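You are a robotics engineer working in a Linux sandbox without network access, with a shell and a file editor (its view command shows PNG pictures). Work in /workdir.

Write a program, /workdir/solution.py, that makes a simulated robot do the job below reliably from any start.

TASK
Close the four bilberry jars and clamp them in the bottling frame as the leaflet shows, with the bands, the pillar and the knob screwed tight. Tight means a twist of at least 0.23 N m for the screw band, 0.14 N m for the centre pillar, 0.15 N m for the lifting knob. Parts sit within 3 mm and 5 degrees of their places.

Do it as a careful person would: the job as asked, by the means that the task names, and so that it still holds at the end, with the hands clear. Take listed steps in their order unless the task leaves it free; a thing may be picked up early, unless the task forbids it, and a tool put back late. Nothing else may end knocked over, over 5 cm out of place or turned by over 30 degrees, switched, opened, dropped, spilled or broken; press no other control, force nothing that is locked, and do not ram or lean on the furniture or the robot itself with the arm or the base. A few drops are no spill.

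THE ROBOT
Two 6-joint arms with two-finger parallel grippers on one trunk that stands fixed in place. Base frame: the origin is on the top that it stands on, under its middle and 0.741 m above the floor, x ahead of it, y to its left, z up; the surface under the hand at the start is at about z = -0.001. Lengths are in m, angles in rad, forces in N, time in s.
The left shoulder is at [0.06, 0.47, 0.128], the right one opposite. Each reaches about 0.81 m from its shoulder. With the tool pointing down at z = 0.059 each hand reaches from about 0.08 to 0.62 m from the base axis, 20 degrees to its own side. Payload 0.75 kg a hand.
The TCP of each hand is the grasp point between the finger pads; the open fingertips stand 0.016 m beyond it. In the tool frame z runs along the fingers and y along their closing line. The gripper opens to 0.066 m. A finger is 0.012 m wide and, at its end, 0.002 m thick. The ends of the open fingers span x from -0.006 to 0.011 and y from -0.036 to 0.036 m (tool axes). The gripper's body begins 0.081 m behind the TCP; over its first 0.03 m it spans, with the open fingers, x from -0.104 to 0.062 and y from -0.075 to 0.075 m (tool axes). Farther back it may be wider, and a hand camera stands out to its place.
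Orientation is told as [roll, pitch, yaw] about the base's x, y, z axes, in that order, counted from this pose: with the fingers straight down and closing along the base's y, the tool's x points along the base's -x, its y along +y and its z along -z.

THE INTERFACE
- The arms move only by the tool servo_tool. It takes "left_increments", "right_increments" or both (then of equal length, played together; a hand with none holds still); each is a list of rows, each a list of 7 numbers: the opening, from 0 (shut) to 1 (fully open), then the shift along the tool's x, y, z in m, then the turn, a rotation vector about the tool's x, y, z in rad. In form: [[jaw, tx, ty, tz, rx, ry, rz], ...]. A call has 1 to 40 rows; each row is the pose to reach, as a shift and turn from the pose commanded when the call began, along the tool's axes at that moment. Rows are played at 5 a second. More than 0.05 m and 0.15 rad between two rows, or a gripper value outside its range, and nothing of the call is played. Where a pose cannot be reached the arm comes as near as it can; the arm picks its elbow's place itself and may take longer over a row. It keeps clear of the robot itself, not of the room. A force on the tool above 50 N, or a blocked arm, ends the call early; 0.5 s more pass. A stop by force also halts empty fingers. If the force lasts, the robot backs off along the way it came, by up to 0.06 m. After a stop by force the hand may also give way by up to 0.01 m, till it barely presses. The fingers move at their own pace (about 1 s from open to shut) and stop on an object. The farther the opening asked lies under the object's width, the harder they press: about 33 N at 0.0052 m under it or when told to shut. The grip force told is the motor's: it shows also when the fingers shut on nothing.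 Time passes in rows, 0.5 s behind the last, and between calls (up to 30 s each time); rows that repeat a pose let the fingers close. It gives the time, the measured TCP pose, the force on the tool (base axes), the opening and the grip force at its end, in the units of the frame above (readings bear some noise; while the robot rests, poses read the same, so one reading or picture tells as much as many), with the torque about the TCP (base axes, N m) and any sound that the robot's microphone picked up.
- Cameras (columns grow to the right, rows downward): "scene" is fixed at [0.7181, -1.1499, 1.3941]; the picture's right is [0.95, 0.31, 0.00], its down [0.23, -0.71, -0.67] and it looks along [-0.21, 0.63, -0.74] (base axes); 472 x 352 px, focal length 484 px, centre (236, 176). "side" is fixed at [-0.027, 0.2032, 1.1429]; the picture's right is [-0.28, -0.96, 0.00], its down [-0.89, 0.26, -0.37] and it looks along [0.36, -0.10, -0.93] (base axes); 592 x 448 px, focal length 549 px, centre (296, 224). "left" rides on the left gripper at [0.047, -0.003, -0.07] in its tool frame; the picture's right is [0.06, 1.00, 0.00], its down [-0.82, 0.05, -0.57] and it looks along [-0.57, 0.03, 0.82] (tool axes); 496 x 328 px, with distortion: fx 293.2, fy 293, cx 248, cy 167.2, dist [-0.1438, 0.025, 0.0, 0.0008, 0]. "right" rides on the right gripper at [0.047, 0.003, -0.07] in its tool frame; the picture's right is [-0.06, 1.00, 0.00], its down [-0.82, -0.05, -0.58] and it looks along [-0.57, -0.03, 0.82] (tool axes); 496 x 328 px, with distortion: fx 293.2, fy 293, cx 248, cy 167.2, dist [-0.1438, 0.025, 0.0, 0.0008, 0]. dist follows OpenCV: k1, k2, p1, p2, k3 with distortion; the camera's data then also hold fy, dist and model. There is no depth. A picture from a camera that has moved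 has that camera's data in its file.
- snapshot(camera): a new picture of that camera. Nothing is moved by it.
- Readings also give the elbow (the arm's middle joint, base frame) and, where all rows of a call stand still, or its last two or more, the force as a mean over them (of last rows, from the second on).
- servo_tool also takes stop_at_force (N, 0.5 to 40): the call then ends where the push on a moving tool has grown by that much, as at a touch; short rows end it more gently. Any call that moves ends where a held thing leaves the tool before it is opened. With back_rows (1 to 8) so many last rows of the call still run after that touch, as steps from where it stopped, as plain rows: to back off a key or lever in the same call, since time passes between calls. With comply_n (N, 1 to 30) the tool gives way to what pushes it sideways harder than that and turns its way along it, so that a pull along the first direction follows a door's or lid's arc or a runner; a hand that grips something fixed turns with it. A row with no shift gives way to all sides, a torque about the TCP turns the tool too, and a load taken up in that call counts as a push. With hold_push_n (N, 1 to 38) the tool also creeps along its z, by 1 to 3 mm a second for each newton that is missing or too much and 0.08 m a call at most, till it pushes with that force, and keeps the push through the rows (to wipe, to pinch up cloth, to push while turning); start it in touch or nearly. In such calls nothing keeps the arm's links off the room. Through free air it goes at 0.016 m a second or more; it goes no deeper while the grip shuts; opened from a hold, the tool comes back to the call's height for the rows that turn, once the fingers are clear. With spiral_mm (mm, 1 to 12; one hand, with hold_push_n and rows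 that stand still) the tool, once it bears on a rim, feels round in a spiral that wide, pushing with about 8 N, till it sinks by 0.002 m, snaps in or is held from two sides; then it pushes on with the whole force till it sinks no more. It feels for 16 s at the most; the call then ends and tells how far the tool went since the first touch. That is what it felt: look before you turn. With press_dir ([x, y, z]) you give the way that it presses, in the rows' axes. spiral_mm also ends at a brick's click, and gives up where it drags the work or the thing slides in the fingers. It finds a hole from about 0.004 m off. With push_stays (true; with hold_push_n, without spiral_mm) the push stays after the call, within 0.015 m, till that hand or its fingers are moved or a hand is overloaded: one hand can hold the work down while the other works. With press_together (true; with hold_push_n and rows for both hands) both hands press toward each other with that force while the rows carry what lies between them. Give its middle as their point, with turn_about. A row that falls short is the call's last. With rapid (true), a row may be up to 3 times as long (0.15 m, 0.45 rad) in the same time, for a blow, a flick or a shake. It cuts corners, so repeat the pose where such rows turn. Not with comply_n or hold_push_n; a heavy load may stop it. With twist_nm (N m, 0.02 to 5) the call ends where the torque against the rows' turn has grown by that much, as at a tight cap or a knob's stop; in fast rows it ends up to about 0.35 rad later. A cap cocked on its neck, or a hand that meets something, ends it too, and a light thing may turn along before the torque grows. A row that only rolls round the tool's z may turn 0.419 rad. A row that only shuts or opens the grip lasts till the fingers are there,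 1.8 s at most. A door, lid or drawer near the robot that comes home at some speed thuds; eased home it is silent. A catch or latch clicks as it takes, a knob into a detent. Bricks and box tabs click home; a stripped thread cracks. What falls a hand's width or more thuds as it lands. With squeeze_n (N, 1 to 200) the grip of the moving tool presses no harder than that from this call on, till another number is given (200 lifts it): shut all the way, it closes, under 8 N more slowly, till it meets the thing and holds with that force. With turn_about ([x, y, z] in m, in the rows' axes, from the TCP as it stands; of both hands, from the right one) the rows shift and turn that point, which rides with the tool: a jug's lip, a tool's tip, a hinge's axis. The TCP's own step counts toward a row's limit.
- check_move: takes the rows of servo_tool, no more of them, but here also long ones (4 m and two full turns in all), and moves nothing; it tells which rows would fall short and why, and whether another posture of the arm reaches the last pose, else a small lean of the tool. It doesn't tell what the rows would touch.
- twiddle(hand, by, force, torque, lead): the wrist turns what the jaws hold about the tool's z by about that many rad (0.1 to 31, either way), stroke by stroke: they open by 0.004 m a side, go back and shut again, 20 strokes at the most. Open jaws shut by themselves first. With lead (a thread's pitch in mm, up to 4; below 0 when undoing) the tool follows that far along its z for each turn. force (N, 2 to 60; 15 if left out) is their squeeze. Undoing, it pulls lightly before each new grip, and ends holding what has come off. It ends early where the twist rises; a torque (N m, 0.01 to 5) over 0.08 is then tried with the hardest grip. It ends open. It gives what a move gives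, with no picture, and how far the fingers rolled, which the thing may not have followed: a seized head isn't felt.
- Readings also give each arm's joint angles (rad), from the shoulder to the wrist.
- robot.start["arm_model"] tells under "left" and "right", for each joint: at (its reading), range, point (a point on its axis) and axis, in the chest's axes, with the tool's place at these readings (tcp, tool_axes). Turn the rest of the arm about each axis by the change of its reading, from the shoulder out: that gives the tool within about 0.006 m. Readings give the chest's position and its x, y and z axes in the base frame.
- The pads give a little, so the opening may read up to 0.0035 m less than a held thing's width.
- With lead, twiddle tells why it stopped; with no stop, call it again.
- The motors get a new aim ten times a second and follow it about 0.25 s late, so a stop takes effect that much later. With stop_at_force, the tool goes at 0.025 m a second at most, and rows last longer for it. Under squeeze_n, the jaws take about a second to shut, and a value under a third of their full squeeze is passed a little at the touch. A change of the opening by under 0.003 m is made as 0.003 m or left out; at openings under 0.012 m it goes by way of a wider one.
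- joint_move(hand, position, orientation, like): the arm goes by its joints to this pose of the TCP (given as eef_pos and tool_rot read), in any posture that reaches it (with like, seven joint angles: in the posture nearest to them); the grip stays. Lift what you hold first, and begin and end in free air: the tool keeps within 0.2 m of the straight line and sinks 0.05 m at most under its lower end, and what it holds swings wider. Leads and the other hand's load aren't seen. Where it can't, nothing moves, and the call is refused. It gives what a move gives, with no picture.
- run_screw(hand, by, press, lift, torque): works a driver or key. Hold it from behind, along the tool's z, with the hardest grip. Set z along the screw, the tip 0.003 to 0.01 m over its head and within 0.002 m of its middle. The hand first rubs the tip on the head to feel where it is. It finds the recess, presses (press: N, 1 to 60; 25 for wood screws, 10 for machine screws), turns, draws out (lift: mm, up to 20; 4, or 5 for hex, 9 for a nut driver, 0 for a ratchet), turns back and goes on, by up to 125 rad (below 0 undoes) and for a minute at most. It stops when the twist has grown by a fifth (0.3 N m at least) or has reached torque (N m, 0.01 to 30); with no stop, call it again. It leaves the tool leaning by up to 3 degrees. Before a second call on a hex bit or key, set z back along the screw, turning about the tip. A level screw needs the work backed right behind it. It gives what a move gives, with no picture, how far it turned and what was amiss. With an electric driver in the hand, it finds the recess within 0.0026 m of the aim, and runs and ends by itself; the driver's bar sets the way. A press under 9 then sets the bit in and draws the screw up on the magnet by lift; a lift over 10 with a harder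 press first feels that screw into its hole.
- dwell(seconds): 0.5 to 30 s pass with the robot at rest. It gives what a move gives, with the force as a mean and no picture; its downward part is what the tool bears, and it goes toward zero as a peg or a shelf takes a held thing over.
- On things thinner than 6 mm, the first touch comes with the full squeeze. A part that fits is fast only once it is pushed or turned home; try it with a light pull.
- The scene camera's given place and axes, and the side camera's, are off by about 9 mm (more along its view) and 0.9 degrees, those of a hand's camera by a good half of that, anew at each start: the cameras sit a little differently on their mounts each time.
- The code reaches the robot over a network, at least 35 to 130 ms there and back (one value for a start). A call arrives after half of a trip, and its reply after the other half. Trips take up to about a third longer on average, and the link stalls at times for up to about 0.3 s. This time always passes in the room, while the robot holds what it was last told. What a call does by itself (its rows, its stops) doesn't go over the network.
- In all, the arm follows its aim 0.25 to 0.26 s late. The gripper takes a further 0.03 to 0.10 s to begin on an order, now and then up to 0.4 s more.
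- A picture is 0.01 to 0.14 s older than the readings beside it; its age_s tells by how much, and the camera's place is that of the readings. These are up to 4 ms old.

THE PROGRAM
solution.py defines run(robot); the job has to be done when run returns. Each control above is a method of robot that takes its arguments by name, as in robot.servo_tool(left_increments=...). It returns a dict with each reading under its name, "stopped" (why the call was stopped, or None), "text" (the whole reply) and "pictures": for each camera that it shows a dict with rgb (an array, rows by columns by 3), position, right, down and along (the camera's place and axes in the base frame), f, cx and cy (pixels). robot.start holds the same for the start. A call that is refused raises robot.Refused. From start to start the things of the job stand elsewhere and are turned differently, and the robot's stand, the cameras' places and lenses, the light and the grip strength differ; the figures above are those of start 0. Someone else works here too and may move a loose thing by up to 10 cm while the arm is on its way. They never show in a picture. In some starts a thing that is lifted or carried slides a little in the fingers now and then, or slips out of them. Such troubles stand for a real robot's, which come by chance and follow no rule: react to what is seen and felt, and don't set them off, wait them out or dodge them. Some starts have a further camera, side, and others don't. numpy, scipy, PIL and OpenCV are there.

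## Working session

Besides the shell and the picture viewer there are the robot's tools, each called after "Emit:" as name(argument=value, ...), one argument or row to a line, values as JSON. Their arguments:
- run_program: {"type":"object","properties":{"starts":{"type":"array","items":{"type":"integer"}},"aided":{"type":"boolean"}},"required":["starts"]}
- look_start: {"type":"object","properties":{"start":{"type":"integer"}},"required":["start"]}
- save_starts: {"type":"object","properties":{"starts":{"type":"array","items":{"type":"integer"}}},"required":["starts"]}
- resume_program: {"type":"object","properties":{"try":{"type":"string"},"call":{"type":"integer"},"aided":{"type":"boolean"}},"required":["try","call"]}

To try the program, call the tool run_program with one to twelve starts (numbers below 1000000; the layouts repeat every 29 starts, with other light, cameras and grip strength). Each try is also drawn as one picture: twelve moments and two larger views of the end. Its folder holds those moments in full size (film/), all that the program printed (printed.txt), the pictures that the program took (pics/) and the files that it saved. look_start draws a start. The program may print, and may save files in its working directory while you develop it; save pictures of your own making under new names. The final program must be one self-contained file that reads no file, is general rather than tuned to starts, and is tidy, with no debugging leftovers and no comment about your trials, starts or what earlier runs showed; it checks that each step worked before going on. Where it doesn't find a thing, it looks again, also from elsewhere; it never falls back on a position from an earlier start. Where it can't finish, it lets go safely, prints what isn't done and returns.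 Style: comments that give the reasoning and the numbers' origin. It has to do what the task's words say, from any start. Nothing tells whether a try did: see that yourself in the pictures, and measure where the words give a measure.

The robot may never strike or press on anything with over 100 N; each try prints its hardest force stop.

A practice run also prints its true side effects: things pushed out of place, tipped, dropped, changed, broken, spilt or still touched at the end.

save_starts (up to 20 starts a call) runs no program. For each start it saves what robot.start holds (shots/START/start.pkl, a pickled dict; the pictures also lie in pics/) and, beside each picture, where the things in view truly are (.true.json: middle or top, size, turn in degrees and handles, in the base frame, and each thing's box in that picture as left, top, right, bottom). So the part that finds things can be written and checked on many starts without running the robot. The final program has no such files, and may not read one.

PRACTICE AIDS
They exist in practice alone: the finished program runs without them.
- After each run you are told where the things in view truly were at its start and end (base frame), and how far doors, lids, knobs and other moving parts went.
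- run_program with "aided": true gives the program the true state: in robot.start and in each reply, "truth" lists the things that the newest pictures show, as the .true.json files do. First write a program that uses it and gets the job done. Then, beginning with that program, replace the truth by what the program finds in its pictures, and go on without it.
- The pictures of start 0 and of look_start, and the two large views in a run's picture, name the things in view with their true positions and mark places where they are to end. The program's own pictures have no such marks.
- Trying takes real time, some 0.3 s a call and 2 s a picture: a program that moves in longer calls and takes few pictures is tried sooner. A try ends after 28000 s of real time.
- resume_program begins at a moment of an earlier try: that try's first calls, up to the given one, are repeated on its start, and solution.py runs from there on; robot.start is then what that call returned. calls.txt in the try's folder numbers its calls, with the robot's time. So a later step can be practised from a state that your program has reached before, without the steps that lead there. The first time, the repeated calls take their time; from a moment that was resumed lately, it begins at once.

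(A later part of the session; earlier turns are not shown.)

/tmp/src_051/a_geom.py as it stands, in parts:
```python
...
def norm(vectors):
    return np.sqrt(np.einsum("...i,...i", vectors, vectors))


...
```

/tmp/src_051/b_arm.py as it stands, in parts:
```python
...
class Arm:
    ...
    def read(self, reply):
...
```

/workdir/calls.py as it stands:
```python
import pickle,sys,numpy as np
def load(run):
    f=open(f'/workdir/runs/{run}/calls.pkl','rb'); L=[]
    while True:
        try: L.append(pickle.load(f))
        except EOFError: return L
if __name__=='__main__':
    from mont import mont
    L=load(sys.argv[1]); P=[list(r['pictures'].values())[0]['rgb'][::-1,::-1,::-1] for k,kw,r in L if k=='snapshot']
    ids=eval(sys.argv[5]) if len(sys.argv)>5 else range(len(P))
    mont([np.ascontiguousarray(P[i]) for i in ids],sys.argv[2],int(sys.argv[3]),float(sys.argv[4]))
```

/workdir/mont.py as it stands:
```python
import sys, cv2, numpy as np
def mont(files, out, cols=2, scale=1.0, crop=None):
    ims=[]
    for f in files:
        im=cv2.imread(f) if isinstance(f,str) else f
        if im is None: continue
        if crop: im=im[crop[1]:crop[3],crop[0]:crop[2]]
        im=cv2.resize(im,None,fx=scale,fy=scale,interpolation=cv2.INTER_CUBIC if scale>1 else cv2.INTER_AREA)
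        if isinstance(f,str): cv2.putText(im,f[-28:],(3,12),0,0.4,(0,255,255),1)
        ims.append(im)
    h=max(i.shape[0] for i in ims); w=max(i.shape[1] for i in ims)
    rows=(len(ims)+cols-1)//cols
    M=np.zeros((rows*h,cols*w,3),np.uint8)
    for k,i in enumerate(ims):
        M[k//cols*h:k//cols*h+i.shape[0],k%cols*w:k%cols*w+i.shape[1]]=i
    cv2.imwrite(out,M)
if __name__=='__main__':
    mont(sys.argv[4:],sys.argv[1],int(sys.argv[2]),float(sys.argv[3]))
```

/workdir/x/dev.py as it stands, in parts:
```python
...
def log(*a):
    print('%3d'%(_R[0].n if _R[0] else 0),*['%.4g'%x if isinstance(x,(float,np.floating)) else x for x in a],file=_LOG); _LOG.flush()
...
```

```bash
cd /workdir && cat src/f_find.py src/g_scene.py
```

```text
# ----------------------------------------------------------------------------------------
# Finding things on the table
# ----------------------------------------------------------------------------------------

CELL = 0.004
# Maps of the table cover what the two arms can reach.
GRID = np.stack(np.meshgrid(np.arange(-0.25, 0.85, CELL), np.arange(-0.85, 0.95, CELL), [0.0], indexing="ij"), -1)[:, :, 0]


def ramp(value, low, high):
    return np.clip((value - low) / (high - low), 0, 1)


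def mean_within(values, inner, outer):
    """The mean of a map over a ring round each cell."""
    span = np.arange(-int(outer / CELL) - 1, int(outer / CELL) + 2) * CELL
    radius = np.hypot(span, span[:, None])
    kernel = ramp(radius, outer + CELL / 2, outer - CELL / 2) * ramp(radius, inner - CELL, inner)
    return cv2.filter2D(values, -1, kernel / kernel.sum())


def tints(image):
    """Red and blue against green, as logarithms, which shade and exposure hardly change."""
    levels = np.log(image + 8)
    return levels[..., 0] - levels[..., 1], levels[..., 2] - levels[..., 1]


class Colours:
    """How much each pixel of a view looks like the table or like each kind of part, 0 to 1.

    The table is the one large surface that lacks red. The limits for the parts lie between
    their own tints (red, blue): berries (0.3, 0 to 0.25), rubber (0.5, -0.2) to (0.8, -1.2), brass
    (0.25, -0.8), and those of the things beside them: wood (0.17, -0.17), steel and paper (0.05, 0).
    """

    def __init__(self, view, table_tint):
        red, blue = tints(view.image)
        table_red, table_blue = table_tint
        self.table = ramp(red, 0.25 * table_red, 0.6 * table_red) * ramp(abs(blue - table_blue), 0.25, 0.15)
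        # Pale and dark things stand out best in red, against the table's own level near by.
        level = np.log(view.image[..., 0] + 8)
        ground = cv2.blur(level * self.table, (91, 91)) / (cv2.blur(self.table, (91, 91)) + 1e-6)
        grey = ramp(red, 0.3, 0.2) * ramp(blue, -0.35, -0.2)
        steel = ramp(level - ground, 0.1, 0.35) * grey * (1 - self.table)
        self.like = {
            FRAME: steel, PLATE: steel, PILLAR: steel,
            JAR: ramp(np.minimum(red, blue + 0.2), 0.08, 0.22),
            RING: ramp(red, 0.22, 0.4) * ramp(blue, 0.1, 0) * ramp(red + 0.4 * blue, 0.1, 0.2),
            DISC: ramp(level - ground, 0.08, 0.3) * ramp(red, 0.06, -0.04) * grey,
            BAND: ramp(blue, -0.2, -0.4) * ramp(red + 0.4 * blue, 0.22, 0.12),
            KNOB: ramp(level - red - ground + table_red, -0.15, -0.45) * grey * (1 - self.table) * ramp(blue, 0.35, 0.2),
        }


# The radii (mm) between which a part's top shows its colour, and how deep under the top.
FACES = {FRAME: (0, 100, 0), JAR: (0, 14, 6), RING: (19, 24, 0), DISC: (0, 21, 0), BAND: (17, 26, 3),
         PILLAR: (0, 9, 0), PLATE: (0, 85, 19), KNOB: (0, 17, 3),
         TOPPLED[JAR]: (0, 26, 2), TOPPLED[PILLAR]: (0, 20, 0), TOPPLED[KNOB]: (0, 14, 14)}


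def table_tint(views):
    """The table's tint in one camera: the middle one among all pixels that lack red."""
    red, blue = tints(np.array([view.image[::8, ::8] for view in views]))
    lacking = red < 0.6 * np.percentile(red, 5)
    return np.median(red[lacking]), np.median(blue[lacking])


def bare_table(height, views):
    """The cells that some view shows as bare table."""
    points = GRID + height * UP
    return np.any([view.shows(points) & (sample(cv2.erode(view.colours.table, np.ones((3, 3))), view.project(points)) > 0.5)
                   for view in views], 0)


def table_top(bare):
    """The cells that lie 2 cm or more inside the table's edge, which is convex."""
    patches = ndimage.label(ndimage.binary_opening(bare, iterations=3))[0]
    cells = np.argwhere(patches == np.bincount(patches[patches > 0]).argmax())[:, ::-1].astype(np.int32)
    return ndimage.binary_erosion(cv2.fillConvexPoly(np.zeros(bare.shape, np.uint8), cv2.convexHull(cells), 1), iterations=5)


def pillar_edges(view, tops):
    """How clearly the upright edges of a pillar's shank and stud show, were its top at these points."""
    grooves, aside = cv2.GaussianBlur(view.grooves, (0, 0), 1.2), unit(np.cross(tops - view.eye, UP))
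    edges = (view.normals(tops + (side * radius * aside + rise * UP) * MM, UP)
             for radius, rise in ((12, -40), (12, -22), (12, -6), (3.7, 12), (3.7, 24)) for side in (1, -1))
    return np.mean([agreement(sample(grooves, pixels), normals) for pixels, normals in edges], 0)


def candidates(shape, height, views, count, where=True, by_table=True):
    """The places where, over all views, a part's colour shows on its face and not round it."""
    inner, outer, depth = np.array(FACES[shape]) * MM
    points = GRID + (height - depth) * UP
    weights = np.array([view.shows(points) / (1 + (norm(points - view.eye) / 0.5) ** 4) for view in views])

    def mean(maps, doubt):
        return sum(weight * values for weight, values in zip(weights, maps)) / (weights.sum(0) + doubt)

    colour = mean((sample(view.colours.like[shape.kind], view.project(points)) for view in views), 0.05)
    score = mean_within(colour, inner, outer)
    if shape is PILLAR:  # its flanks mirror the table and the leaflet may lie behind its top, so edges decide
        score = (score + 0.5) * mean((pillar_edges(view, points) for view in views), 0.3)
        score *= mean_within(bare_table(height - shape.height, views).astype(float), 0.015, 0.03) > 0.5
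    else:
        score -= mean_within(colour, 1.2 * outer + 0.008, 1.5 * outer + 0.012)
    if by_table and shape is not PILLAR:
        table = mean((sample(view.colours.table, view.project(points)) for view in views), 0.05)
        score *= ramp(mean_within(table, outer, outer + 0.06), 0.03, 0.15)
    peaks = (score == ndimage.maximum_filter(score, int(2 * outer / CELL) + 1)) & (score > 0.08) & where
    order = np.argsort(-score[peaks])[:count]
    return [(Thing(shape, place + height * UP), value) for place, value in zip(GRID[peaks][order], score[peaks][order])]


PARTS = {JAR: 4, RING: 4, DISC: 4, BAND: 4, PILLAR: 1, PLATE: 1, KNOB: 1}  # in the leaflet's order
# How a part sits: its top over the frame's top; how far above home it meets its mate, and the
# fingertips meet a ledge; its thread's length and pitch (all felt with the hand); the task's torque.
Fit = namedtuple("Fit", "top entry ledge thread pitch torque", defaults=[0] * 6)
FITS = {JAR: Fit(0.056, 0.025), RING: Fit(0.057, 0.003, 0.003), DISC: Fit(0.062, 0.007, 0.0075),
        BAND: Fit(0.064, 0.018, 0, 0.006, 0.003, 0.23), PILLAR: Fit(0.0635, 0.0125, 0, 0.0037, 0.00125, 0.14),
        PLATE: Fit(0.087, 0.032), KNOB: Fit(0.112, 0.011, 0, 0.0075, 0.00125, 0.15)}
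PEG_TOP = 0.0275  # of a ring on its peg, over the table


def standing(shift, turn=0.0, rise=MM):
    """The spread of a guess for a thing that stands upright."""
    return np.array([shift, shift, rise, 0, 0, turn])


def sight_loose(view, guess, shift, turn, others):
    """Fits a loose part. A ring may also lie askew, on the edge of its peg or of the rack;
    seen nearly edge on, though, any reddish line would pass for it."""
    seen = Sighting(view, guess, standing(shift, turn * bool(guess.shape.sides)), others)
    if guess.shape is RING and seen.support < 0.8:
        askew = Sighting(view, guess, [shift, shift, 0.004, 0.2, 0.2, 0], others)
        facing = askew.thing.axes[:, 2] @ unit(view.eye - askew.thing.top)
        if askew.support > seen.support + 0.15 and facing > 0.4 and tilt_of(askew.thing.axes) < 0.7:
            return askew
    return seen


def sight_seated(view, seat, others):
    """Fits a part on its seat: level, unless a steep lean matches clearly more of its edges."""
    level = Sighting(view, seat, [0.0015, 0.0015, 0.002, 0.04, 0.04, 0.02], others)
    if seat.shape not in (RING, DISC):
        return level
    leaning = Sighting(view, Thing(seat.shape, seat.top + 0.002 * UP), [0.002, 0.002, 0.002, 0.15, 0.15, 0], others)
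    return leaning if leaning.support > level.support + 0.1 else level


def coloured_share(seen, kind=None, below=0):
    """How much of a part's face shows its colour; or of another kind's, were one `below` it (mm)."""
    kind = kind or seen.thing.shape
    inner, outer, depth = FACES[kind]
    outline = circle((inner + outer) / 2)[0]
    points = seen.thing.at(np.column_stack([outline, np.full(len(outline), -depth - below)]) * MM)
    shown = seen.view.shows(points, seen.others)
    return sample(seen.view.colours.like[kind.kind], seen.view.project(points)[None])[0] @ shown / max(shown.sum(), 1)


def is_there(seen, enough=0.55):
    """Whether a sighting shows its part: by most of its edges, or by some and its colour."""
    # A jar's mouth, a ring and a disc have much the same outline, but the glass veils rubber and berries.
    if seen.thing.shape is RING and coloured_share(seen) < 0.3:
        return seen.support > 0.8  # glare may bleach it
    if seen.thing.shape is DISC and max(coloured_share(seen, RING, 4), coloured_share(seen, JAR, 4)) > 0.7:
        return False
    return seen.support >= enough or (seen.support > 0.3 and coloured_share(seen) > 0.4)


class Scene:
    """What is known of the table: the frame, the parts and the room that is free."""

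    def __init__(self, arms):
        self.calibration = Calibration(arms)
        self.frame, self.loose, self.rack = None, [], []
        self.robot_parts = [Thing(shape, [*arm.links.shoulder[:2], shape.height]) for arm in arms for shape in ARM_BASE]
        self.robot_parts.append(Thing(TRUNK_FOOT, TRUNK_FOOT.height * UP))
        self.stacks = [[] for _ in range(5)]  # what stands in each pocket and on the frame's middle, from below
        self.hints = {shape: [] for shape in PARTS}  # places that are worth a closer look
        self.doubted = []  # parts on the stacks that have to be looked at before more goes on them
        self.barred = []  # the places and tool axes of grips at which the hand met something
        self.top = self.room = None  # maps: the table's top, and the distance to what else stands on it

    @property
    def table(self):
        return self.calibration.table

    def things(self, but=()):
        groups = [[self.frame], self.loose, self.rack, self.robot_parts, *self.stacks]
        return [thing for group in groups for thing in group if thing not in but]

    def lying(self, shape):
        return [thing for thing in self.loose if thing.shape.kind is shape]

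    def waiting(self, shape):
        """The stacks that still lack a part of this kind."""
        stacks = self.stacks[:4] if PARTS[shape] == 4 else self.stacks[4:]
        return [stack for stack in stacks if all(thing.shape is not shape for thing in stack)]

    def missing(self, shape):
        return len(self.waiting(shape)) - len(self.lying(shape))

    def seat(self, stack, shape):
        return Thing(shape, [*stack[-1].top[:2], stack[0].top[2] + FITS[shape].top], about_z(yaw_of(stack[-1].axes)))

    def lose(self, part, how):
        """Forgets a part but for the place to begin looking, and makes the Trouble to raise."""
        self.loose = [thing for thing in self.loose if thing is not part]
        self.hints[part.shape.kind].insert(0, part.top)
        return Trouble(f"the {part.shape.name} {how}")

    def tall(self, but=()):
        return [thing for thing in self.things(but) if thing.shape in (JAR, PILLAR)]

    def calibrate(self, views):
        """Calibrates one arm on its fingers and on the frame. Tells whether that was found."""
        calibration = self.calibration
        for view in views[1::4]:
            calibration.add_fingers(view)
        self.adjust(views)
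        # An uncalibrated camera is up to 6 degrees off, and so some 4 cm at the frame.
        spread = [0.012, 0.012, 0.015, 0.035, 0.035, 0.5]
        for guess, _ in candidates(FRAME, self.table + FRAME.height, views, 3):
            deck = guess.at(FRAME.edges(UP)[0])
            for view in sorted(views, key=lambda view: -view.shows(deck).mean())[:4]:
                first = Sighting(view, guess, spread)
                if first.support > 0.7 and first.seen > 0.5:
                    self.take_frame(first.thing, views)
                    return True
        return False

    def take_frame(self, seen, views):
        if not self.frame:
            self.frame = Thing(FRAME, [*seen.top[:2], self.table + FRAME.height], about_z(yaw_of(seen.axes)))
        # Both arms have to call the same side of the square its front.
        turn = yaw_of(self.frame.axes) - yaw_of(seen.axes)
        guess = Thing(FRAME, seen.top, about_z(turn - wrap(turn, np.pi / 2) + yaw_of(seen.axes)))
        left = list(views)
        for spread in ([0.015] * 3 + [0.035] * 3, [0.004] * 3 + [0.01] * 3):
            for sighting in [Sighting(view, guess, spread) for view in left]:
                if sighting.support > 0.7 and sighting.seen > 0.3:
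                    self.calibration.evidence.append((sighting, self.frame))
                    left.remove(sighting.view)
            self.adjust(views)
            guess = self.frame

    def follow_frame(self, view, others=(), shift=0.002):
        """Takes the frame, and all on it, to be where this view shows it.
        Tells whether it was found; None if too little of its place is in sight to tell."""
        level = Thing(FRAME, [*self.frame.top[:2], self.table + FRAME.height], about_z(yaw_of(self.frame.axes)))
        if shift > 0.002:
            level = Sighting(view, level, standing(shift, 8 * shift), others).thing
        load = [level.outside(self.frame.inside(thing)) for stack in self.stacks for thing in stack[1:]]
        sighting = Sighting(view, level, [0.002, 0.002, 0.001, 0.003, 0.003, 0.01], [*load, *self.loose, *others])
        show('frame', sighting)
        if sighting.seen < 0.1:
            return None
        if sighting.support < 0.6:
            return False
        self.move_frame(sighting.thing)
        return True

    def move_frame(self, pose):
        for thing in sum(self.stacks, []):
            thing.become(pose.outside(self.frame.inside(thing)))
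        self.frame.become(pose)

    def adjust(self, views):
        self.calibration.solve()
        for view in views:
            view.update()

    def confirm(self, guess, views):
        """Fits a guess in the nearest views. Returns its merit, the thing and the good sightings."""
        others, turns = self.tall(), bool(guess.shape.sides)
        near = sorted((view for view in views if view.shows(guess.top, others)),
                      key=lambda view: norm(view.eye - guess.top))[:5]
        shift = 0.004 if guess.shape in PARTS else 0.009  # colour tells the middle of a toppled part but roughly
        rough = [sight_loose(view, guess, shift, 0.5, others) for view in near[:3]]
        best = max(rough, key=lambda sighting: sighting.support * min(sighting.seen, 0.8), default=None)
        if not best or best.support < 0.55:
            return 0.0, guess, []
        thing = best.thing
        if not thing.askew:
            thing = Thing(guess.shape, [*thing.top[:2], guess.top[2]], about_z(yaw_of(thing.axes)))
        sightings = [Sighting(view, thing, standing(0.002, 0.06 * turns), others) for view in near]
        # A drawing or a lid at another height shows at another place in each view.
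        merits = [s.support * ramp(norm(s.thing.top - thing.top) / norm(s.view.eye - thing.top), 0.025, 0.012)
                  for s in sightings]
        seen = np.array([s.seen for s in sightings])
        return merits @ seen / (seen.sum() + 0.15), thing, [s for s, m in zip(sightings, merits) if m * s.seen > 0.45]

    def find(self, shape, views):
        """Adds the likeliest of the parts of a kind that are missing; returns their sightings."""
        lost = self.hints[shape] if self.stacks[0] else []
        guesses = [(seat, 0.2) for seat in [self.seat(stack, shape) for stack in self.waiting(shape) if stack]
                   if any(seat.gap(place) < 0.03 for place in lost)]
        grounds = [(shape.height, self.top)] + [(PEG_TOP, self.top)] * (shape is RING)
        if lost and shape in (RING, DISC, BAND, KNOB):
            grounds += [(FRAME.height + shape.height, self.frame.gap(GRID) < 0)]
        for height, where in grounds:
            guesses += candidates(shape, self.table + height, views, 12, where, where is self.top)
        if self.stacks[0] and (toppled := TOPPLED.get(shape)):
            places = candidates(toppled, self.table + toppled.height, views, 8, self.top & (self.clearance() > 0.005))
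            guesses += [(Thing(toppled, guess.top, about_z(eighth * np.pi / 4)), colour)
                        for guess, colour in places for eighth in range(8)]
        found = [(*self.confirm(guess, views), colour) for guess, colour in guesses if colour > 0.15 and self.vacant(guess)]
        evidence = []
        for merit, thing, sightings, colour in sorted(found, key=lambda entry: -entry[0] - 0.3 * entry[3]):
            if self.missing(shape) and self.vacant(thing):
                if merit > 0.3: log('  found', shape.name, merit, thing.shape is shape, colour, thing.top * 1e3)
                # On a stack, the views fit different rims; a toppled part's straight edges match much else.
                enough = 0.35 if self.stack_under(thing) else 0.55 if thing.shape is shape else 0.6
                if merit > enough and any(coloured_share(seen) > 0.3 and is_there(seen, 0) for seen in sightings):
                    self.enter(thing)
                    evidence += [(sighting, thing) for sighting in sightings]
                elif (merit or self.frame.gap(thing.top) > 0) and all(thing.gap(hint) > 0 for hint in self.hints[shape]):
                    self.hints[shape].append(thing.top)
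        return evidence

    def stack_under(self, part):
        """The stack on whose seat a part without a thread lies, more or less; or None."""
        stacks = self.waiting(part.shape) if part.shape in PARTS and not FITS[part.shape].thread else []
        return next((stack for stack in stacks if stack and norm(part.top - self.seat(stack, part.shape).top) < 0.009), None)

    def enter(self, part):
        """Notes a part that was found. It may have fallen right into its place."""
        if stack := self.stack_under(part):
            stack.append(self.seat(stack, part.shape))
            self.doubted.append(stack[-1])
        else:
            self.loose.append(part)

    def take_stock(self, views):
        """Finds all parts, which refines the calibration once more, and maps the room."""
        self.top = table_top(bare_table(self.table, views))
        for shape in PARTS:
            self.calibration.evidence += self.find(shape, views)
            self.adjust(views)
        self.calibration.evidence = []
        for stack, (x, y) in zip(self.stacks, POCKETS + [(0, 0)]):
            stack.append(Thing(SPOT, self.frame.at([x * MM, y * MM, 0]), self.frame.axes))
        self.rack = [Thing(RACK, [*ring.top[:2], self.table + RACK.height]) for ring in self.lying(RING)]
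        self.map_room(views)

    def clearance(self, but=()):
        """A map of the distance to anything that is known to be on the table."""
        return np.min([self.room] + [thing.gap(GRID) for thing in self.things(but)], 0)

    def vacant(self, guess):
        """Whether a part could be there: beside or on top of all known things."""
        return all(thing.gap(guess.top) > 0.005 or (thing not in self.loose and thing.top[2] < guess.top[2] - 0.0005)
                   for thing in self.things(but=self.rack))

    def map_room(self, views):
        """Maps the distance to whatever else stands there: all that is neither table nor a part."""
        table, other = bare_table(self.table, views), np.zeros(GRID.shape[:2], bool)
        points = GRID + self.table * UP
        for view in views:
            strange = view.shows(points) & ~table
            strange[strange] = ~np.any([thing.hides(points[strange], view.eye, 0.01) for thing in self.things()], 0)
            other |= strange
        for thing in self.things():
            table |= thing.gap(points) < 0
        other = ndimage.binary_opening(other & ~table, iterations=2)
        # What no view shows goes with whichever of the two lies nearer.
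        taken = ndimage.distance_transform_edt(~other) < ndimage.distance_transform_edt(~table)
        self.room = (ndimage.distance_transform_edt(~taken) - ndimage.distance_transform_edt(taken)) * CELL
```

```bash
cd /workdir && d=runs/051_start227/seen; python3 mont.py /tmp/m1.png 2 0.6 $d/053.jpg $d/055.jpg $d/057.jpg $d/059.jpg; ls runs/051_start227/film | head -20; d=runs/051_start240/seen; grep -nE "RESULT|=====|SEE.*(set|target)|TROUBLE" runs/051_start240/log.txt | grep -iE "ring|disc" | cut -c1-170 | sed -n 1,60p
```

```text
00_0s.png
01_37s.png
02_61s.png
03_128s.png
04_186s.png
05_258s.png
06_333s.png
07_474s.png
08_668s.png
09_870s.png
10_968s.png
11_1086s.png
176:212 ===== sealing ring right lean 0 cost 1.8 [467.33 -79.09  17.19] [134.    38.    -6.31]
193:240 ===== sealing ring left lean 0 cost 0.2664 [131.    36.12  -6.31] [281.88  23.02  79.48]
214:268 SEE 39 set sealing ring sup 0.87 seen 1.00 d [-0.12 -0.18  0.92] [12.58 15.57  0.5 ]
215:268   RESULT sealing ring [ 0.03 -0.2  -0.92] tilt 1.1 sup 0.87 | TRUE off 1 top 0 tilt 0 fr -89 [341.  78.]
218:268 ===== sealing ring right lean 0 cost 0.4955 [394.91 -95.66  17.19] [134.    38.    -6.31]
235:296 ===== sealing ring left lean 0.1 cost 0.8845 [134.14  35.98  -6.31] [393.86  24.99  79.4 ]
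259:327 SEE 49 set sealing ring sup 0.96 seen 1.00 d [-0.03  0.38  1.09] [ 7.61 11.29 -0.09]
260:327   RESULT sealing ring [ 0.4   0.32 -1.03] tilt 0.8 sup 0.96 | TRUE off 0 top 0 tilt 0 fr -89 [341.  78.]
263:327 ===== sealing ring right lean 0.2 cost 37.1 [540.2  -63.05  17.19] [134.   -10.    -6.31]
277:353 ===== sealing ring left lean 0 cost 0.1577 [134.72 -11.28  -6.31] [280.03 135.34  79.31]
296:379 SEE 59 set sealing ring sup 0.94 seen 1.00 d [ 0.05 -0.47  0.5 ] [-38.27  -8.58   0.62]
297:379   RESULT sealing ring [-0.34 -0.28 -0.53] tilt 2.2 sup 0.94 | TRUE off 1 top 4 tilt 3 fr -89 [341.  78.]
300:379 ===== sealing ring right lean 0 cost 0.408 [ 322.6  -111.99   17.19] [134.    38.    -6.31]
316:406 ===== sealing ring left lean 0 cost 0.1876 [133.85  34.47  -6.31] [390.6  137.21  79.9 ]
339:436 SEE 69 set sealing ring sup 0.60 seen 1.00 d [3.24 1.41 4.26] [-37.92  -3.49   1.12]
340:436   RESULT sealing ring [-1.81  3.01 -4.27] tilt 2.2 sup 0.60 | TRUE off 9 top 10 tilt 17 fr -89 [341.  78.]
343:436 ===== glass disc right lean 0.05 cost 1.07 [ 445.18 -169.48    1.69] [281.16  23.97  83.79]
352:450 SEE 74 target sealing ring sup 0.53 seen 0.56 d [ 1.25 -0.33  0.92] [0. 0. 0.]
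363:462 SEE 76 set glass disc sup 0.87 seen 1.00 d [ 0.06 -0.58  1.91] [ 29.62 -12.04  -0.49]
364:462   RESULT glass disc [ 0.49 -0.32 -1.91] tilt 1.8 sup 0.87 | TRUE off 1 top 5 tilt 0 fr -89 [341.  78.]
367:462 ===== glass disc right lean 0.3 cost 2.625 [ 331.98 -231.47    1.69] [392.81  24.05  84.02]
376:474 TROUBLE the glass disc slipped out of the fingers
380:485 ===== glass disc right lean 0.3 cost 4.231 [ 378.35 -284.96    1.69] [392.81  24.05  84.02]
390:498 SEE 83 target sealing ring sup 0.80 seen 0.53 d [ 0.77 -0.61  0.89] [0. 0. 0.]
402:511 SEE 85 set glass disc sup 0.89 seen 1.00 d [0.35 0.89 1.37] [11.81 -1.56 -3.45]
403:511   RESULT glass disc [-0.72  0.48 -1.43] tilt 0.7 sup 0.89 | TRUE off 0 top 5 tilt 0 fr -89 [341.  78.]
406:511 ===== glass disc right lean 0.5 cost 8.322 [ 215.46 -391.88    1.69] [278.87 134.02  83.58]
419:527 SEE 90 target sealing ring sup 0.92 seen 0.47 d [ 0.4  -0.7   0.38] [0. 0. 0.]
431:540 SEE 92 set glass disc sup 1.00 seen 1.00 d [ 0.9  -0.62  1.43] [ 0.23  3.24 -0.23]
432:540   RESULT glass disc [ 0.6  -0.3  -1.67] tilt 0.2 sup 1.00 | TRUE off 1 top 5 tilt 0 fr -89 [341.  78.]
435:540 ===== glass disc right lean 0.7 cost 14.96 [640.3  -71.93   1.69] [390.77 135.28  83.34]
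449:558 SEE 97 target sealing ring sup 0.00 seen 0.00 d [0. 0. 0.] [0. 0. 0.]
470:578 SEE 99 set glass disc sup 0.78 seen 1.00 d [-3.58  2.45 -1.62] [ 145.71    6.71 -129.62]
471:578   RESULT glass disc [-1.32  2.59  5.61] tilt 11.2 sup 0.78 | TRUE off 3 top 20 tilt 11 fr -89 [341.  78.]
473:580 SEE 101 set glass disc sup 0.84 seen 1.00 d [-2.84  2.72 -1.94] [ 158.85   -9.17 -142.28]
474:580   RESULT glass disc [-1.93  2.05  5.37] tilt 12.2 sup 0.84 | TRUE off 3 top 20 tilt 11 fr -89 [341.  78.]
475:580 TROUBLE the glass disc sits askew
477:580 ===== glass disc left lean 0 cost 0.2076 [388.85 137.32  88.7 ] [134.   182.     1.69]
489:602 SEE 105 set sealing ring sup 0.83 seen 1.00 d [7.06 1.52 1.4 ] [  32.61 -176.74   -0.79]
490:602   RESULT sealing ring [-5.36  4.83  0.58] tilt 10.3 sup 0.83 | TRUE off 7 top 9 tilt 14 fr -89 [341.  78.]
492:604 SEE 107 set sealing ring sup 0.95 seen 1.00 d [6.5  1.54 3.12] [  70.18 -246.79   -1.42]
493:604   RESULT sealing ring [-4.83  4.56 -1.21] tilt 14.7 sup 0.95 | TRUE off 7 top 9 tilt 14 fr -89 [341.  78.]
494:604 TROUBLE the sealing ring sits askew
496:604 ===== sealing ring left lean 0 cost 0.5594 [386.46 141.6   77.96] [254.   254.    -6.31]
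507:618 TROUBLE the fingers did not close properly on the sealing ring
510:624 SEE 111 set sealing ring sup 0.49 seen 1.00 d [3.82 0.1  1.28] [ 10.65 -35.38  -0.  ]
511:624   RESULT sealing ring [-3.26  2.   -1.28] tilt 2.1 sup 0.49 | TRUE off 11 top 11 tilt 19 fr -89 [341.  78.]
513:626 SEE 113 set sealing ring sup 0.55 seen 1.00 d [2.27 2.16 5.9 ] [-34.39  42.75  -0.14]
514:626   RESULT sealing ring [-0.9   3.02 -5.89] tilt 3.1 sup 0.55 | TRUE off 11 top 11 tilt 19 fr -89 [341.  78.]
515:626 TROUBLE the sealing ring sits askew
517:626 ===== sealing ring left lean 0 cost 0.3098 [390.08 139.79  73.14] [254.   254.    -6.31]
519:628 TROUBLE the sealing ring is not where it was
```

View /tmp/m1.png

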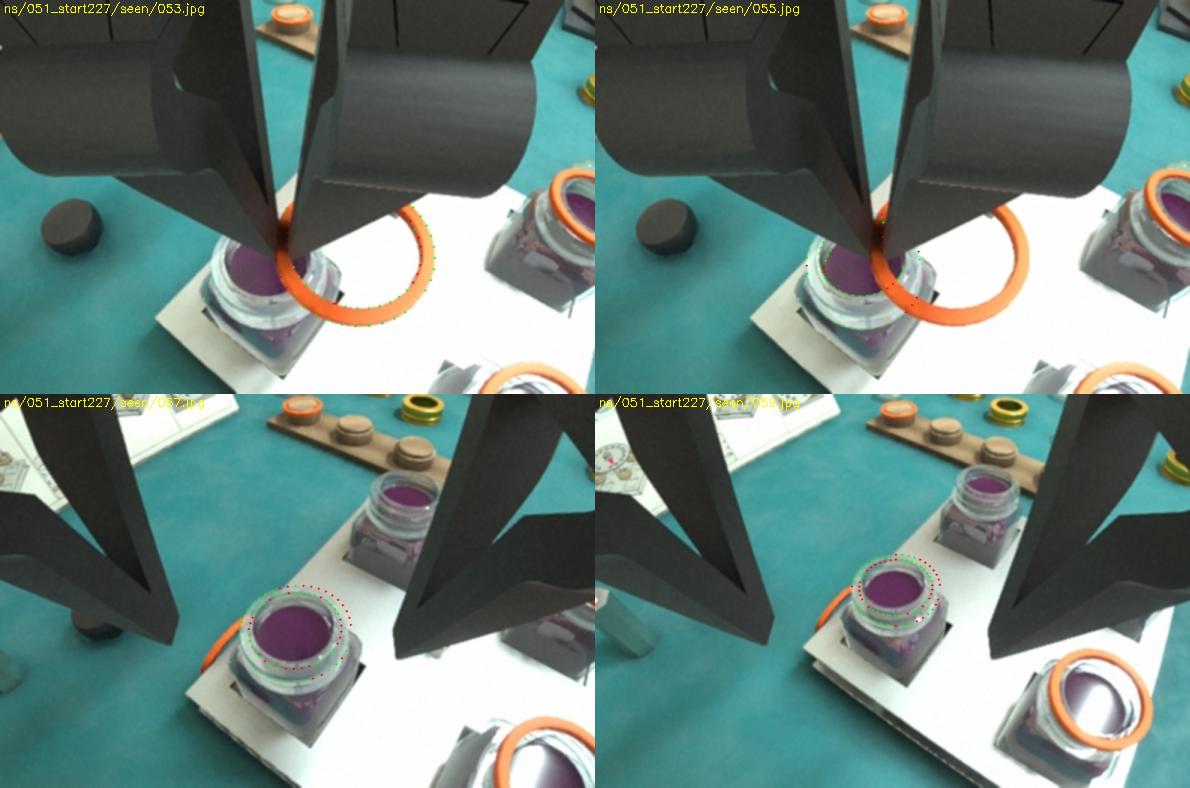

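```bash
cd /workdir && cat lab.py | head -80; cat > /tmp/a.py <<'E'
import pickle,cv2,numpy as np
def calls(run):
    f=open('runs/%s/calls.pkl'%run,'rb'); out=[]
    while True:
        try: out.append(pickle.load(f))
        except EOFError: return out
C=calls('051_start227')
ims=[]
for k in list(range(345,352))+list(range(421,428)):
    n,kw,r=C[k]
    if n=='snapshot':
        im=list(r['pictures'].values())[0]['rgb']; ims.append(im[::-1,::-1,::-1].copy())
        for t in r.get('truth') or []:
            if t['name']=='sealing ring' and abs(t['centre'][0]-.329)<.02 and abs(t['centre'][1]-.192)<.02: print(k,t['centre'],t['tilt'],t['foot_top_z'])
for k in range(337,345):
    n,kw,r=C[k]; print(k,n,r.get('left_gripper_width'),r.get('left_eef_pos'),[ (t['centre'],t['tilt']) for t in r.get('truth') or [] if t['name']=='sealing ring' and abs(t['centre'][1]-.19)<.03 and t['centre'][0]>.24], {a:(len(b),b[-1]) if isinstance(b,list) else b for a,b in kw.items()})
cv2.imwrite('/tmp/m1.png',np.vstack([np.hstack(ims[:3]),np.hstack(ims[3:6])]))
E
python3 - < /tmp/a.py | cut -c1-300; d=runs/051_start240/seen; python3 mont.py /tmp/m2.png 3 0.5 $d/069.jpg $d/097.jpg $d/107.jpg $d/109.jpg $d/111.jpg $d/114.jpg
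```

```text
# offline helpers
import glob,pickle,json,time,sys,os
exec(''.join(open(f).read() for f in sorted(glob.glob('/workdir/src/*.py'))))
from calls import load
from mont import mont
np.set_printoptions(precision=2,suppress=True,linewidth=200)
class Fake:
    def __init__(s,start): s.start=start
RUNS={**{s:f'008_start{s}' for s in (0,1,3,5,8,11,14,17,20,22,25,26)},2:'007_start2',27:'007_start27'}
def views_of(run):
    L=load(run); rb=Fake(L[0][2]); arms={n:Arm(rb,n) for n in('left','right')}; V=[]
    for k,kw,r in L[1:]:
        if k=='snapshot':
            v=View(arms[kw['camera']],r['pictures'][kw['camera']]); v.rgb=r['pictures'][kw['camera']]['rgb']; v.truth=r.get('truth'); V.append(v)
        elif 'left_eef_pos' in r:
            for a in arms.values(): a.read(r)
    return list(arms.values()),V
def old_views():
    rb=Fake(pickle.load(open('shots/1/start.pkl','rb'))); arms={n:Arm(rb,n) for n in('left','right')}; V=[]
    for l in pickle.load(open('runs/004_start1/log.pkl','rb')):
        if l.get('pic') is None: continue
        a=arms[l['n']]; a.angles=a.links.angles(np.insert(l['q'],2,0)); a.read_pose=(np.array(l['p']),np.array(l['R'])); a.width=l['w']
        v=View(a,l['pic']); v.rgb=l['pic']['rgb']; V.append(v)
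    return list(arms.values()),V
def draw(s,size=360,thing=None,pad=1.25,txt=''):
    v=s.view; t=thing or s.thing; P=v.project(t.at(s.points)); 
    if len(P)==0: return np.zeros((size,size,3),'u1')
    c=(P.max(0)+P.min(0))/2; h=max((P.max(0)-P.min(0)).max()*pad/2,12); k=size/2/h
    M=np.array([[-k,0,size/2+k*c[0]],[0,-k,size/2+k*c[1]]]); im=cv2.warpAffine(np.ascontiguousarray(v.rgb[...,::-1]),M,(size,size),flags=cv2.INTER_CUBIC)
    ok=np.ones(len(P),bool)
    if hasattr(s,'planes') and len(s.planes)==len(P): ok=(abs(s.equations(t,1)[0])<.9)&(s.clear>.25)
    for p,o in zip(P,ok): cv2.circle(im,tuple(int(x) for x in np.round(16*(M@np.r_[p,1]))),16,(0,255,0) if o else (0,0,255),-1,cv2.LINE_AA,4)
    cv2.putText(im,'%s %.2f %.2f'%(txt,s.support,s.seen),(2,12),0,.45,(0,255,255),1); return im
def truth_of(st):
    T={}
    for f in glob.glob(f'shots/{st}/pics/*.true.json'):
        d=json.load(open(f)); d=d if isinstance(d,list) else d.get('things',d)
        for t in d: T[(t['name'],tuple(t['centre']))]=t
    return list(T.values())
SH={'bottling frame':FRAME,'bilberry jar':JAR,'sealing ring':RING,'glass disc':DISC,'screw band':BAND,'keeper plate':PLATE}
def true_things(st,table):
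    return [Thing(SH[t['name']],[*t['centre'][:2],table+(0.028 if t['name']=='sealing ring' else SH[t['name']].height)],about_z(np.radians(t['yaw']))) for t in truth_of(st)]
def calib_truth(st,av=None):
    arms,V=av or views_of(RUNS[st]); C=Calibration(arms)
    for a in arms:
        for v in [v for v in V if v.arm is a][1:8:3]: C.add_fingers(v)
    C.solve(); T=true_things(st,0.0); fr=[t for t in T if t.shape is FRAME][0]; done=set()
    for sp in ([.015,.015,.015,.03,.03,.04],[.004]*3+[.01]*3):
        for v in V:
            v.update()
            if v in done: continue
            s=Sighting(v,fr,sp)
            if s.support>.7 and s.seen>.3: C.evidence.append((s,fr)); done.add(v)
        C.solve()
    for v in V: v.update()
    for t in T:
        if t is not fr: t.top[2]+=C.table
    return arms,V,C,T,fr
def rim_ids(s):
    sh=s.thing.shape; P=s.points/MM; ids=np.zeros(len(P),int); best=np.full(len(P),1e9); up=abs(s.tangents[:,2])>.5
    for i,((o,_),d,h) in enumerate(sh.rims):
        e=norm(P[:,None,:2]-o).min(1)+abs(P[:,2]+d)+up*100; ids[e<best]=i; best=np.minimum(e,best)
    for i,((o,_),a,b) in enumerate(sh.walls):
        e=norm(P[:,None,:2]-o).min(1)+(~up)*100; ids[e<best]=i+len(sh.rims); best=np.minimum(e,best)
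    out=np.where(up[:,None],unit(P*[1,1,0]),np.cross(s.tangents,UP)); return ids,out
def analyse(Cs,base=[1e-6]*6,lens=[1e-6]*3,link=1e-6,wob=None,zs=1e-6,show=True,pat=.7,armsd=None,grip=[1e-6]*6,dh=1e-6,common=[1e-6]*6):
    # one linear step with extra unknowns, shapes shared by all calibrations
    idx={}; sc=[]; st=[]
    def slot(k,s,v=None):
        if k not in idx: idx[k]=np.arange(len(sc),len(sc)+len(s)); sc.extend(s); st.extend(np.zeros(len(s)) if v is None else v)
        return idx[k]
    rows=[]
    for C in Cs:
        for s,t in C.evidence:
            v=s.view; a=v.arm; sl={C:slot(C,[.01],[C.table]),a:slot(a,C.ARM if armsd is None else armsd,a.errors),v:slot(v,C.WOBBLE if wob is None else wob,v.wobble)}
            if t: sl[t]=slot(t,[.05,.05,zs,1e-6,1e-6,.1 if t.shape.sides else 1e-6])
            u,M=C.motions(v,t,sl); m,J,w=s.equations(t or Thing(None,v.tcp,v.tool),1e9); U=[u]; A=[J@M]
            if t:
                U.append(slot((a,'base'),base)); A.append(-J@carried(t.top-a.links.shoulder))
                el,wr,tc,_,_=a.links.chain(v.angles); U.append(slot((a,'link'),[link]*2)); A.append(-J[:,:3]@unit(np.array([el-a.links.shoulder,wr-el])).T)
345 [0.329, 0.192, 0.014] 105 [-0.011, 0.039]
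347 [0.329, 0.192, 0.014] 105 [-0.011, 0.039]
349 [0.329, 0.192, 0.014] 105 [-0.011, 0.039]
351 [0.329, 0.192, 0.014] 105 [-0.011, 0.039]
421 [0.329, 0.192, 0.014] 105 [-0.011, 0.039]
423 [0.329, 0.192, 0.014] 105 [-0.011, 0.039]
425 [0.329, 0.192, 0.014] 105 [-0.011, 0.039]
427 [0.329, 0.192, 0.014] 105 [-0.011, 0.039]
337 servo_tool 0.003 [0.2963, 0.192, 0.0952] [([0.279, 0.188, 0.08], 2)] {'left_increments': (3, [0.0, 0.0004288891588341269, -0.00010567494493283026, 0.002586130577647173, 0.0006759569473523005, 0.007090685425433014, 0.00017763882043763358]), 'squeeze_n': 15}
338 servo_tool 0.003 [0.2967, 0.1922, 0.0951] [([0.28, 0.189, 0.08], 2)] {'left_increments': (6, [0.0, -0.00046582785748264103, 0.00234413399220178, -1.4300864840792085e-05, -0.011738841572908618, -0.0023269725401818203, 0.0009470748117128091]), 'squeeze_n': 15}
339 servo_tool 0.003 [0.2978, 0.1921, 0.096] [([0.281, 0.188, 0.081], 2)] {'left_increments': (2, [0.0, -0.0014350710729851715, 0.0004865277661211018, -0.009518208663160777, -0.0025052869641215727, -0.02599049095018248, -0.000950791369564071]), 'squeeze_n': 15}
340 servo_tool 0.0152 [0.2983, 0.1925, 0.096] [([0.302, 0.194, 0.073], 35)] {'left_increments': (2, [0.22727272727272727, 0.0, 0.0, 0.0, 0.0, 0.0, 0.0]), 'squeeze_n': 15}
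341 servo_tool 0.0152 [0.2969, 0.1902, 0.1151] [([0.331, 0.192, 0.018], 102)] {'left_increments': (3, [0.22727272727272727, -0.004429034752315888, 0.0003680800574143654, -0.024506032380641547, -0.001650381466129954, -0.02045579208032016, 0.003415671743330089]), 'squeeze_n': 15}
342 servo_tool 0.0657 [0.2664, 0.2038, 0.1283] [([0.329, 0.192, 0.014], 105)] {'left_increments': (3, [1.0, 0.030945034676900237, -0.0197807052566095, -0.01174321330686188, 0.0025879719019799192, 0.017215146979534187, -0.0013986282216219676]), 'squeeze_n': 15}
343 snapshot None None [([0.329, 0.192, 0.014], 105)] {'camera': 'left'}
344 servo_tool 0.0657 [0.2457, 0.2379, 0.1496] [([0.329, 0.192, 0.014], 105)] {'left_increments': (4, [1.0, 0.03893015476928769, 0.004884265076452739, -0.023399879500635105, 0.0017990604768090132, 0.0021745888813198204, -0.0011804075821766856]), 'squeeze_n': 15}
```

View /tmp/m1.png

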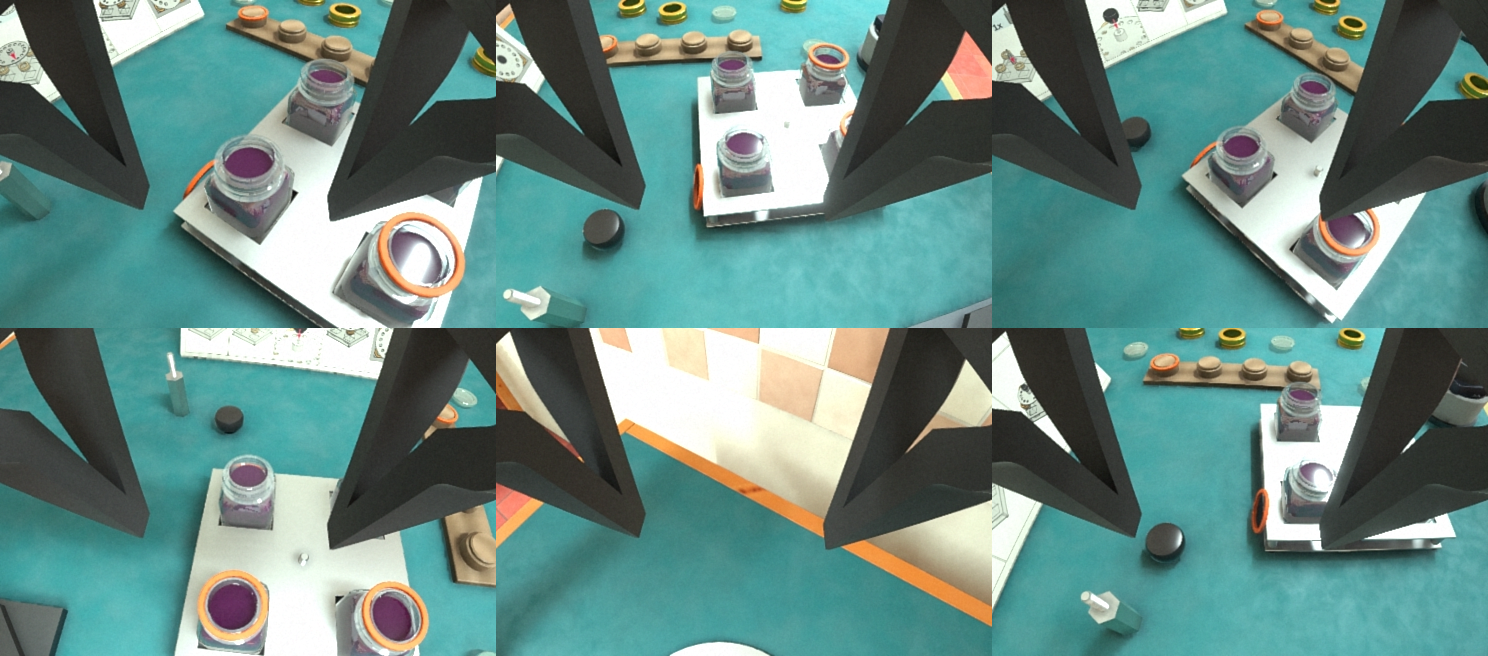

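View /tmp/m2.png

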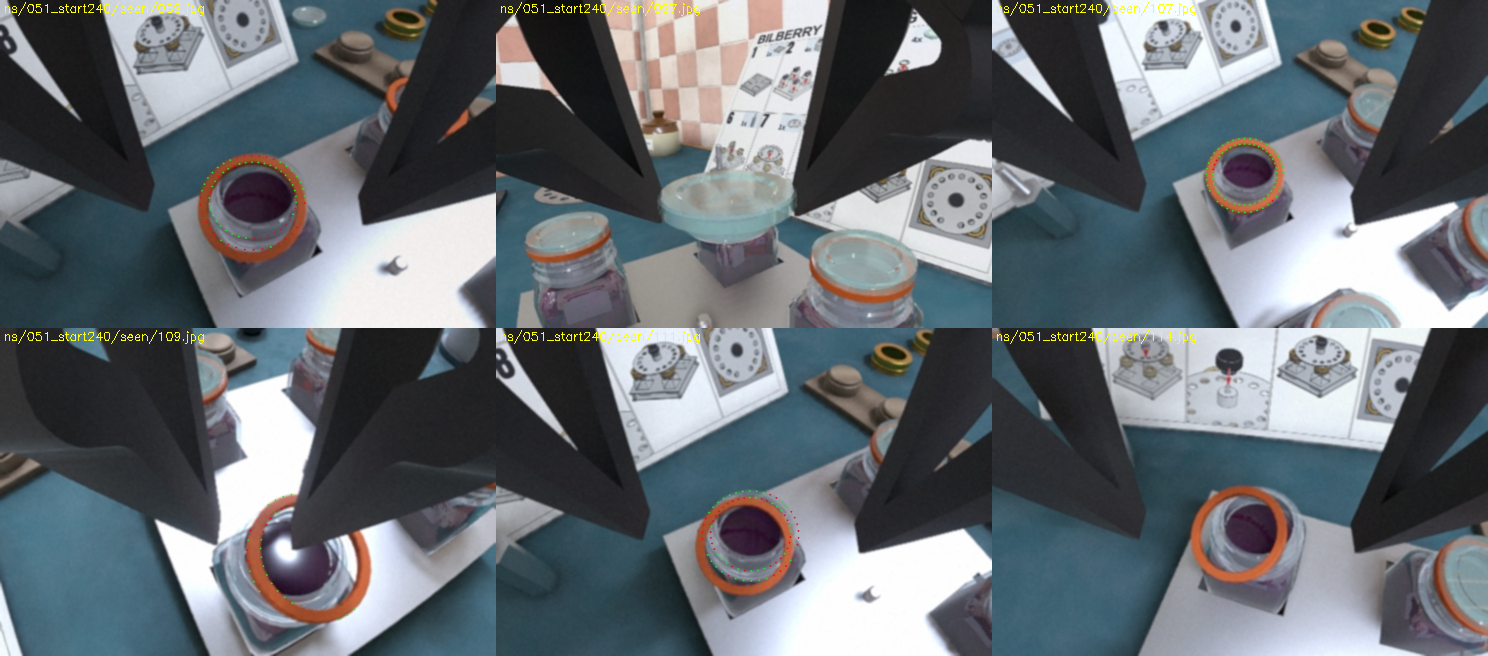

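```bash
cd /workdir && cat > /tmp/a.py <<'E'
import pickle,numpy as np,glob,re
from scipy.spatial.transform import Rotation as Ro
np.set_printoptions(precision=1,suppress=True,linewidth=200)
def calls(d):
    f=open(d+'/calls.pkl','rb'); out=[]
    while True:
        try:
            c=pickle.load(f); c[2].pop('pictures',None); out.append(c)
        except EOFError: return out
R=[]
for d in sorted(glob.glob('runs/04[3459]_*')+glob.glob('runs/05[01]_*')):
    L=open(d+'/log.txt').read().split('\n'); C=None; cur=None
    for i,l in enumerate(L):
        if '=====' in l: cur=l; i0=i
        if '  ex ' in l and 'ring' in cur:
            n=int(l.split()[0]); arm='left' if ' left ' in cur else 'right'
            C=C or calls(d)
            k=n
            while not (C[k][0]=='servo_tool' and C[k][2][arm+'_gripper_width']<.008): k-=1
            def ring(k,near):
                T=[t for t in C[k][2].get('truth') or [] if t['name']=='sealing ring']
                return min(T,key=lambda t:np.linalg.norm(np.array(t['centre'])-near)) if T else None
            p=np.array(C[k][2][arm+'_eef_pos']); r0=ring(k,p)
            if r0 is None: continue
            J=[t for t in C[k][2]['truth'] if t['name']=='bilberry jar']
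            j=min(J,key=lambda t:np.linalg.norm(np.array(t['centre'])-r0['centre']))
            seq=[ring(q,r0['centre']) for q in range(k-2,n+1)]
            R.append(dict(d=d,n=n,k=k,arm=arm,p=[np.array(C[q][2][arm+'_eef_pos']) for q in range(k-2,n+1)],rot=C[k][2][arm+'_tool_rot'],j=j,seq=seq,w=C[k][2][arm+'_gripper_width'],F=[C[q][2][arm+'_wrist_force'] for q in range(k-2,n+1)],g=C[k][2][arm+'_grasp_force'],log=L[i0:i+8]))
pickle.dump(R,open('/tmp/rings.pkl','wb')); print(len(R))
E
time python3 - < /tmp/a.py; grep -n "RING\b" src/c_shapes.py src/h_plan.py | cut -c1-200; grep -n "^JAR\|^MOUTH\|^FINGER\|^TIP\|^PADS" -A2 src/*.py | cut -c1-220
```

```text
298
src/c_shapes.py:97:RING = Shape("sealing ring", 47, 4,
src/h_plan.py:8:GRIPS = {JAR: Grip(0.044, 0, 0.052, 30, 0.002), RING: Grip(0.002, 0.002, 0.004, 15, 0.003, -0.0213, 0.016),
src/h_plan.py:60:    back = {JAR: 0.07, RING: 0.005, DISC: 0.07, PLATE: 0.03}.get(seat.shape, 0.1) + 0.06 * lean_of(axes)
src/h_plan.py:165:        if other is not part and other.shape in PARTS and other.shape is not RING and other.gap(part.top) < 0.08:
src/h_plan.py:214:    elif part.shape is RING and abs(part.top[2] - scene.table - PEG_TOP) < 0.006:
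src/b_arm.py:6:TIP = 0.016  # the fingertips stand this far beyond the TCP
src/b_arm.py-7-SHOULDER, ROLL = np.eye(6)[[1, 5]]
src/b_arm.py-8-STIFFNESS = 250  # of the shoulder, in N m for each rad
--
src/c_shapes.py:91:JAR = Shape("jar", 52, 81, sides=4, corner=11.5,
src/c_shapes.py-92-            rims=[(circle(16.8), 0.5, WHOLE), (circle(22.3), 4, FAR), (circle(16.6), 11.7, FAR),
src/c_shapes.py-93-                  (circle(24.3), 16.4, NEAR), (flats(26, 26, 8), 79, NEAR), (flats(22.8, 30, 8), 76.3, NEAR),
--
src/c_shapes.py:96:MOUTH = Shape("jar", 52, 81, rims=JAR.rims[:4])
src/c_shapes.py-97-RING = Shape("sealing ring", 47, 4,
src/c_shapes.py-98-             rims=[(circle(23.25), 0, FAR), (circle(23.15), 3.4, NEAR), (circle(19.35), 0.2, WHOLE)])
--
src/d_view.py:6:FINGER = np.array([[15, 15.4, -15], [9, 0.3, 16.8], [-1, -0.1, 15.9], [-18.1, 4.75, -30]]) * MM
src/d_view.py-7-EDGE_NOISE = 0.3  # pixels
src/d_view.py-8-
--
src/h_plan.py:16:PADS = np.array([0.003, 0, TIP])  # midway between the fingertips, in the tool frame
src/h_plan.py-17-# Points on the open hand: the fingers' tips, middles and roots, the camera, the body, which is
src/h_plan.py-18-# a cross of the fingers' rail and a long block, and the wrist.
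real	0m15.675s
user	0m8.970s
sys	0m2.103s
```

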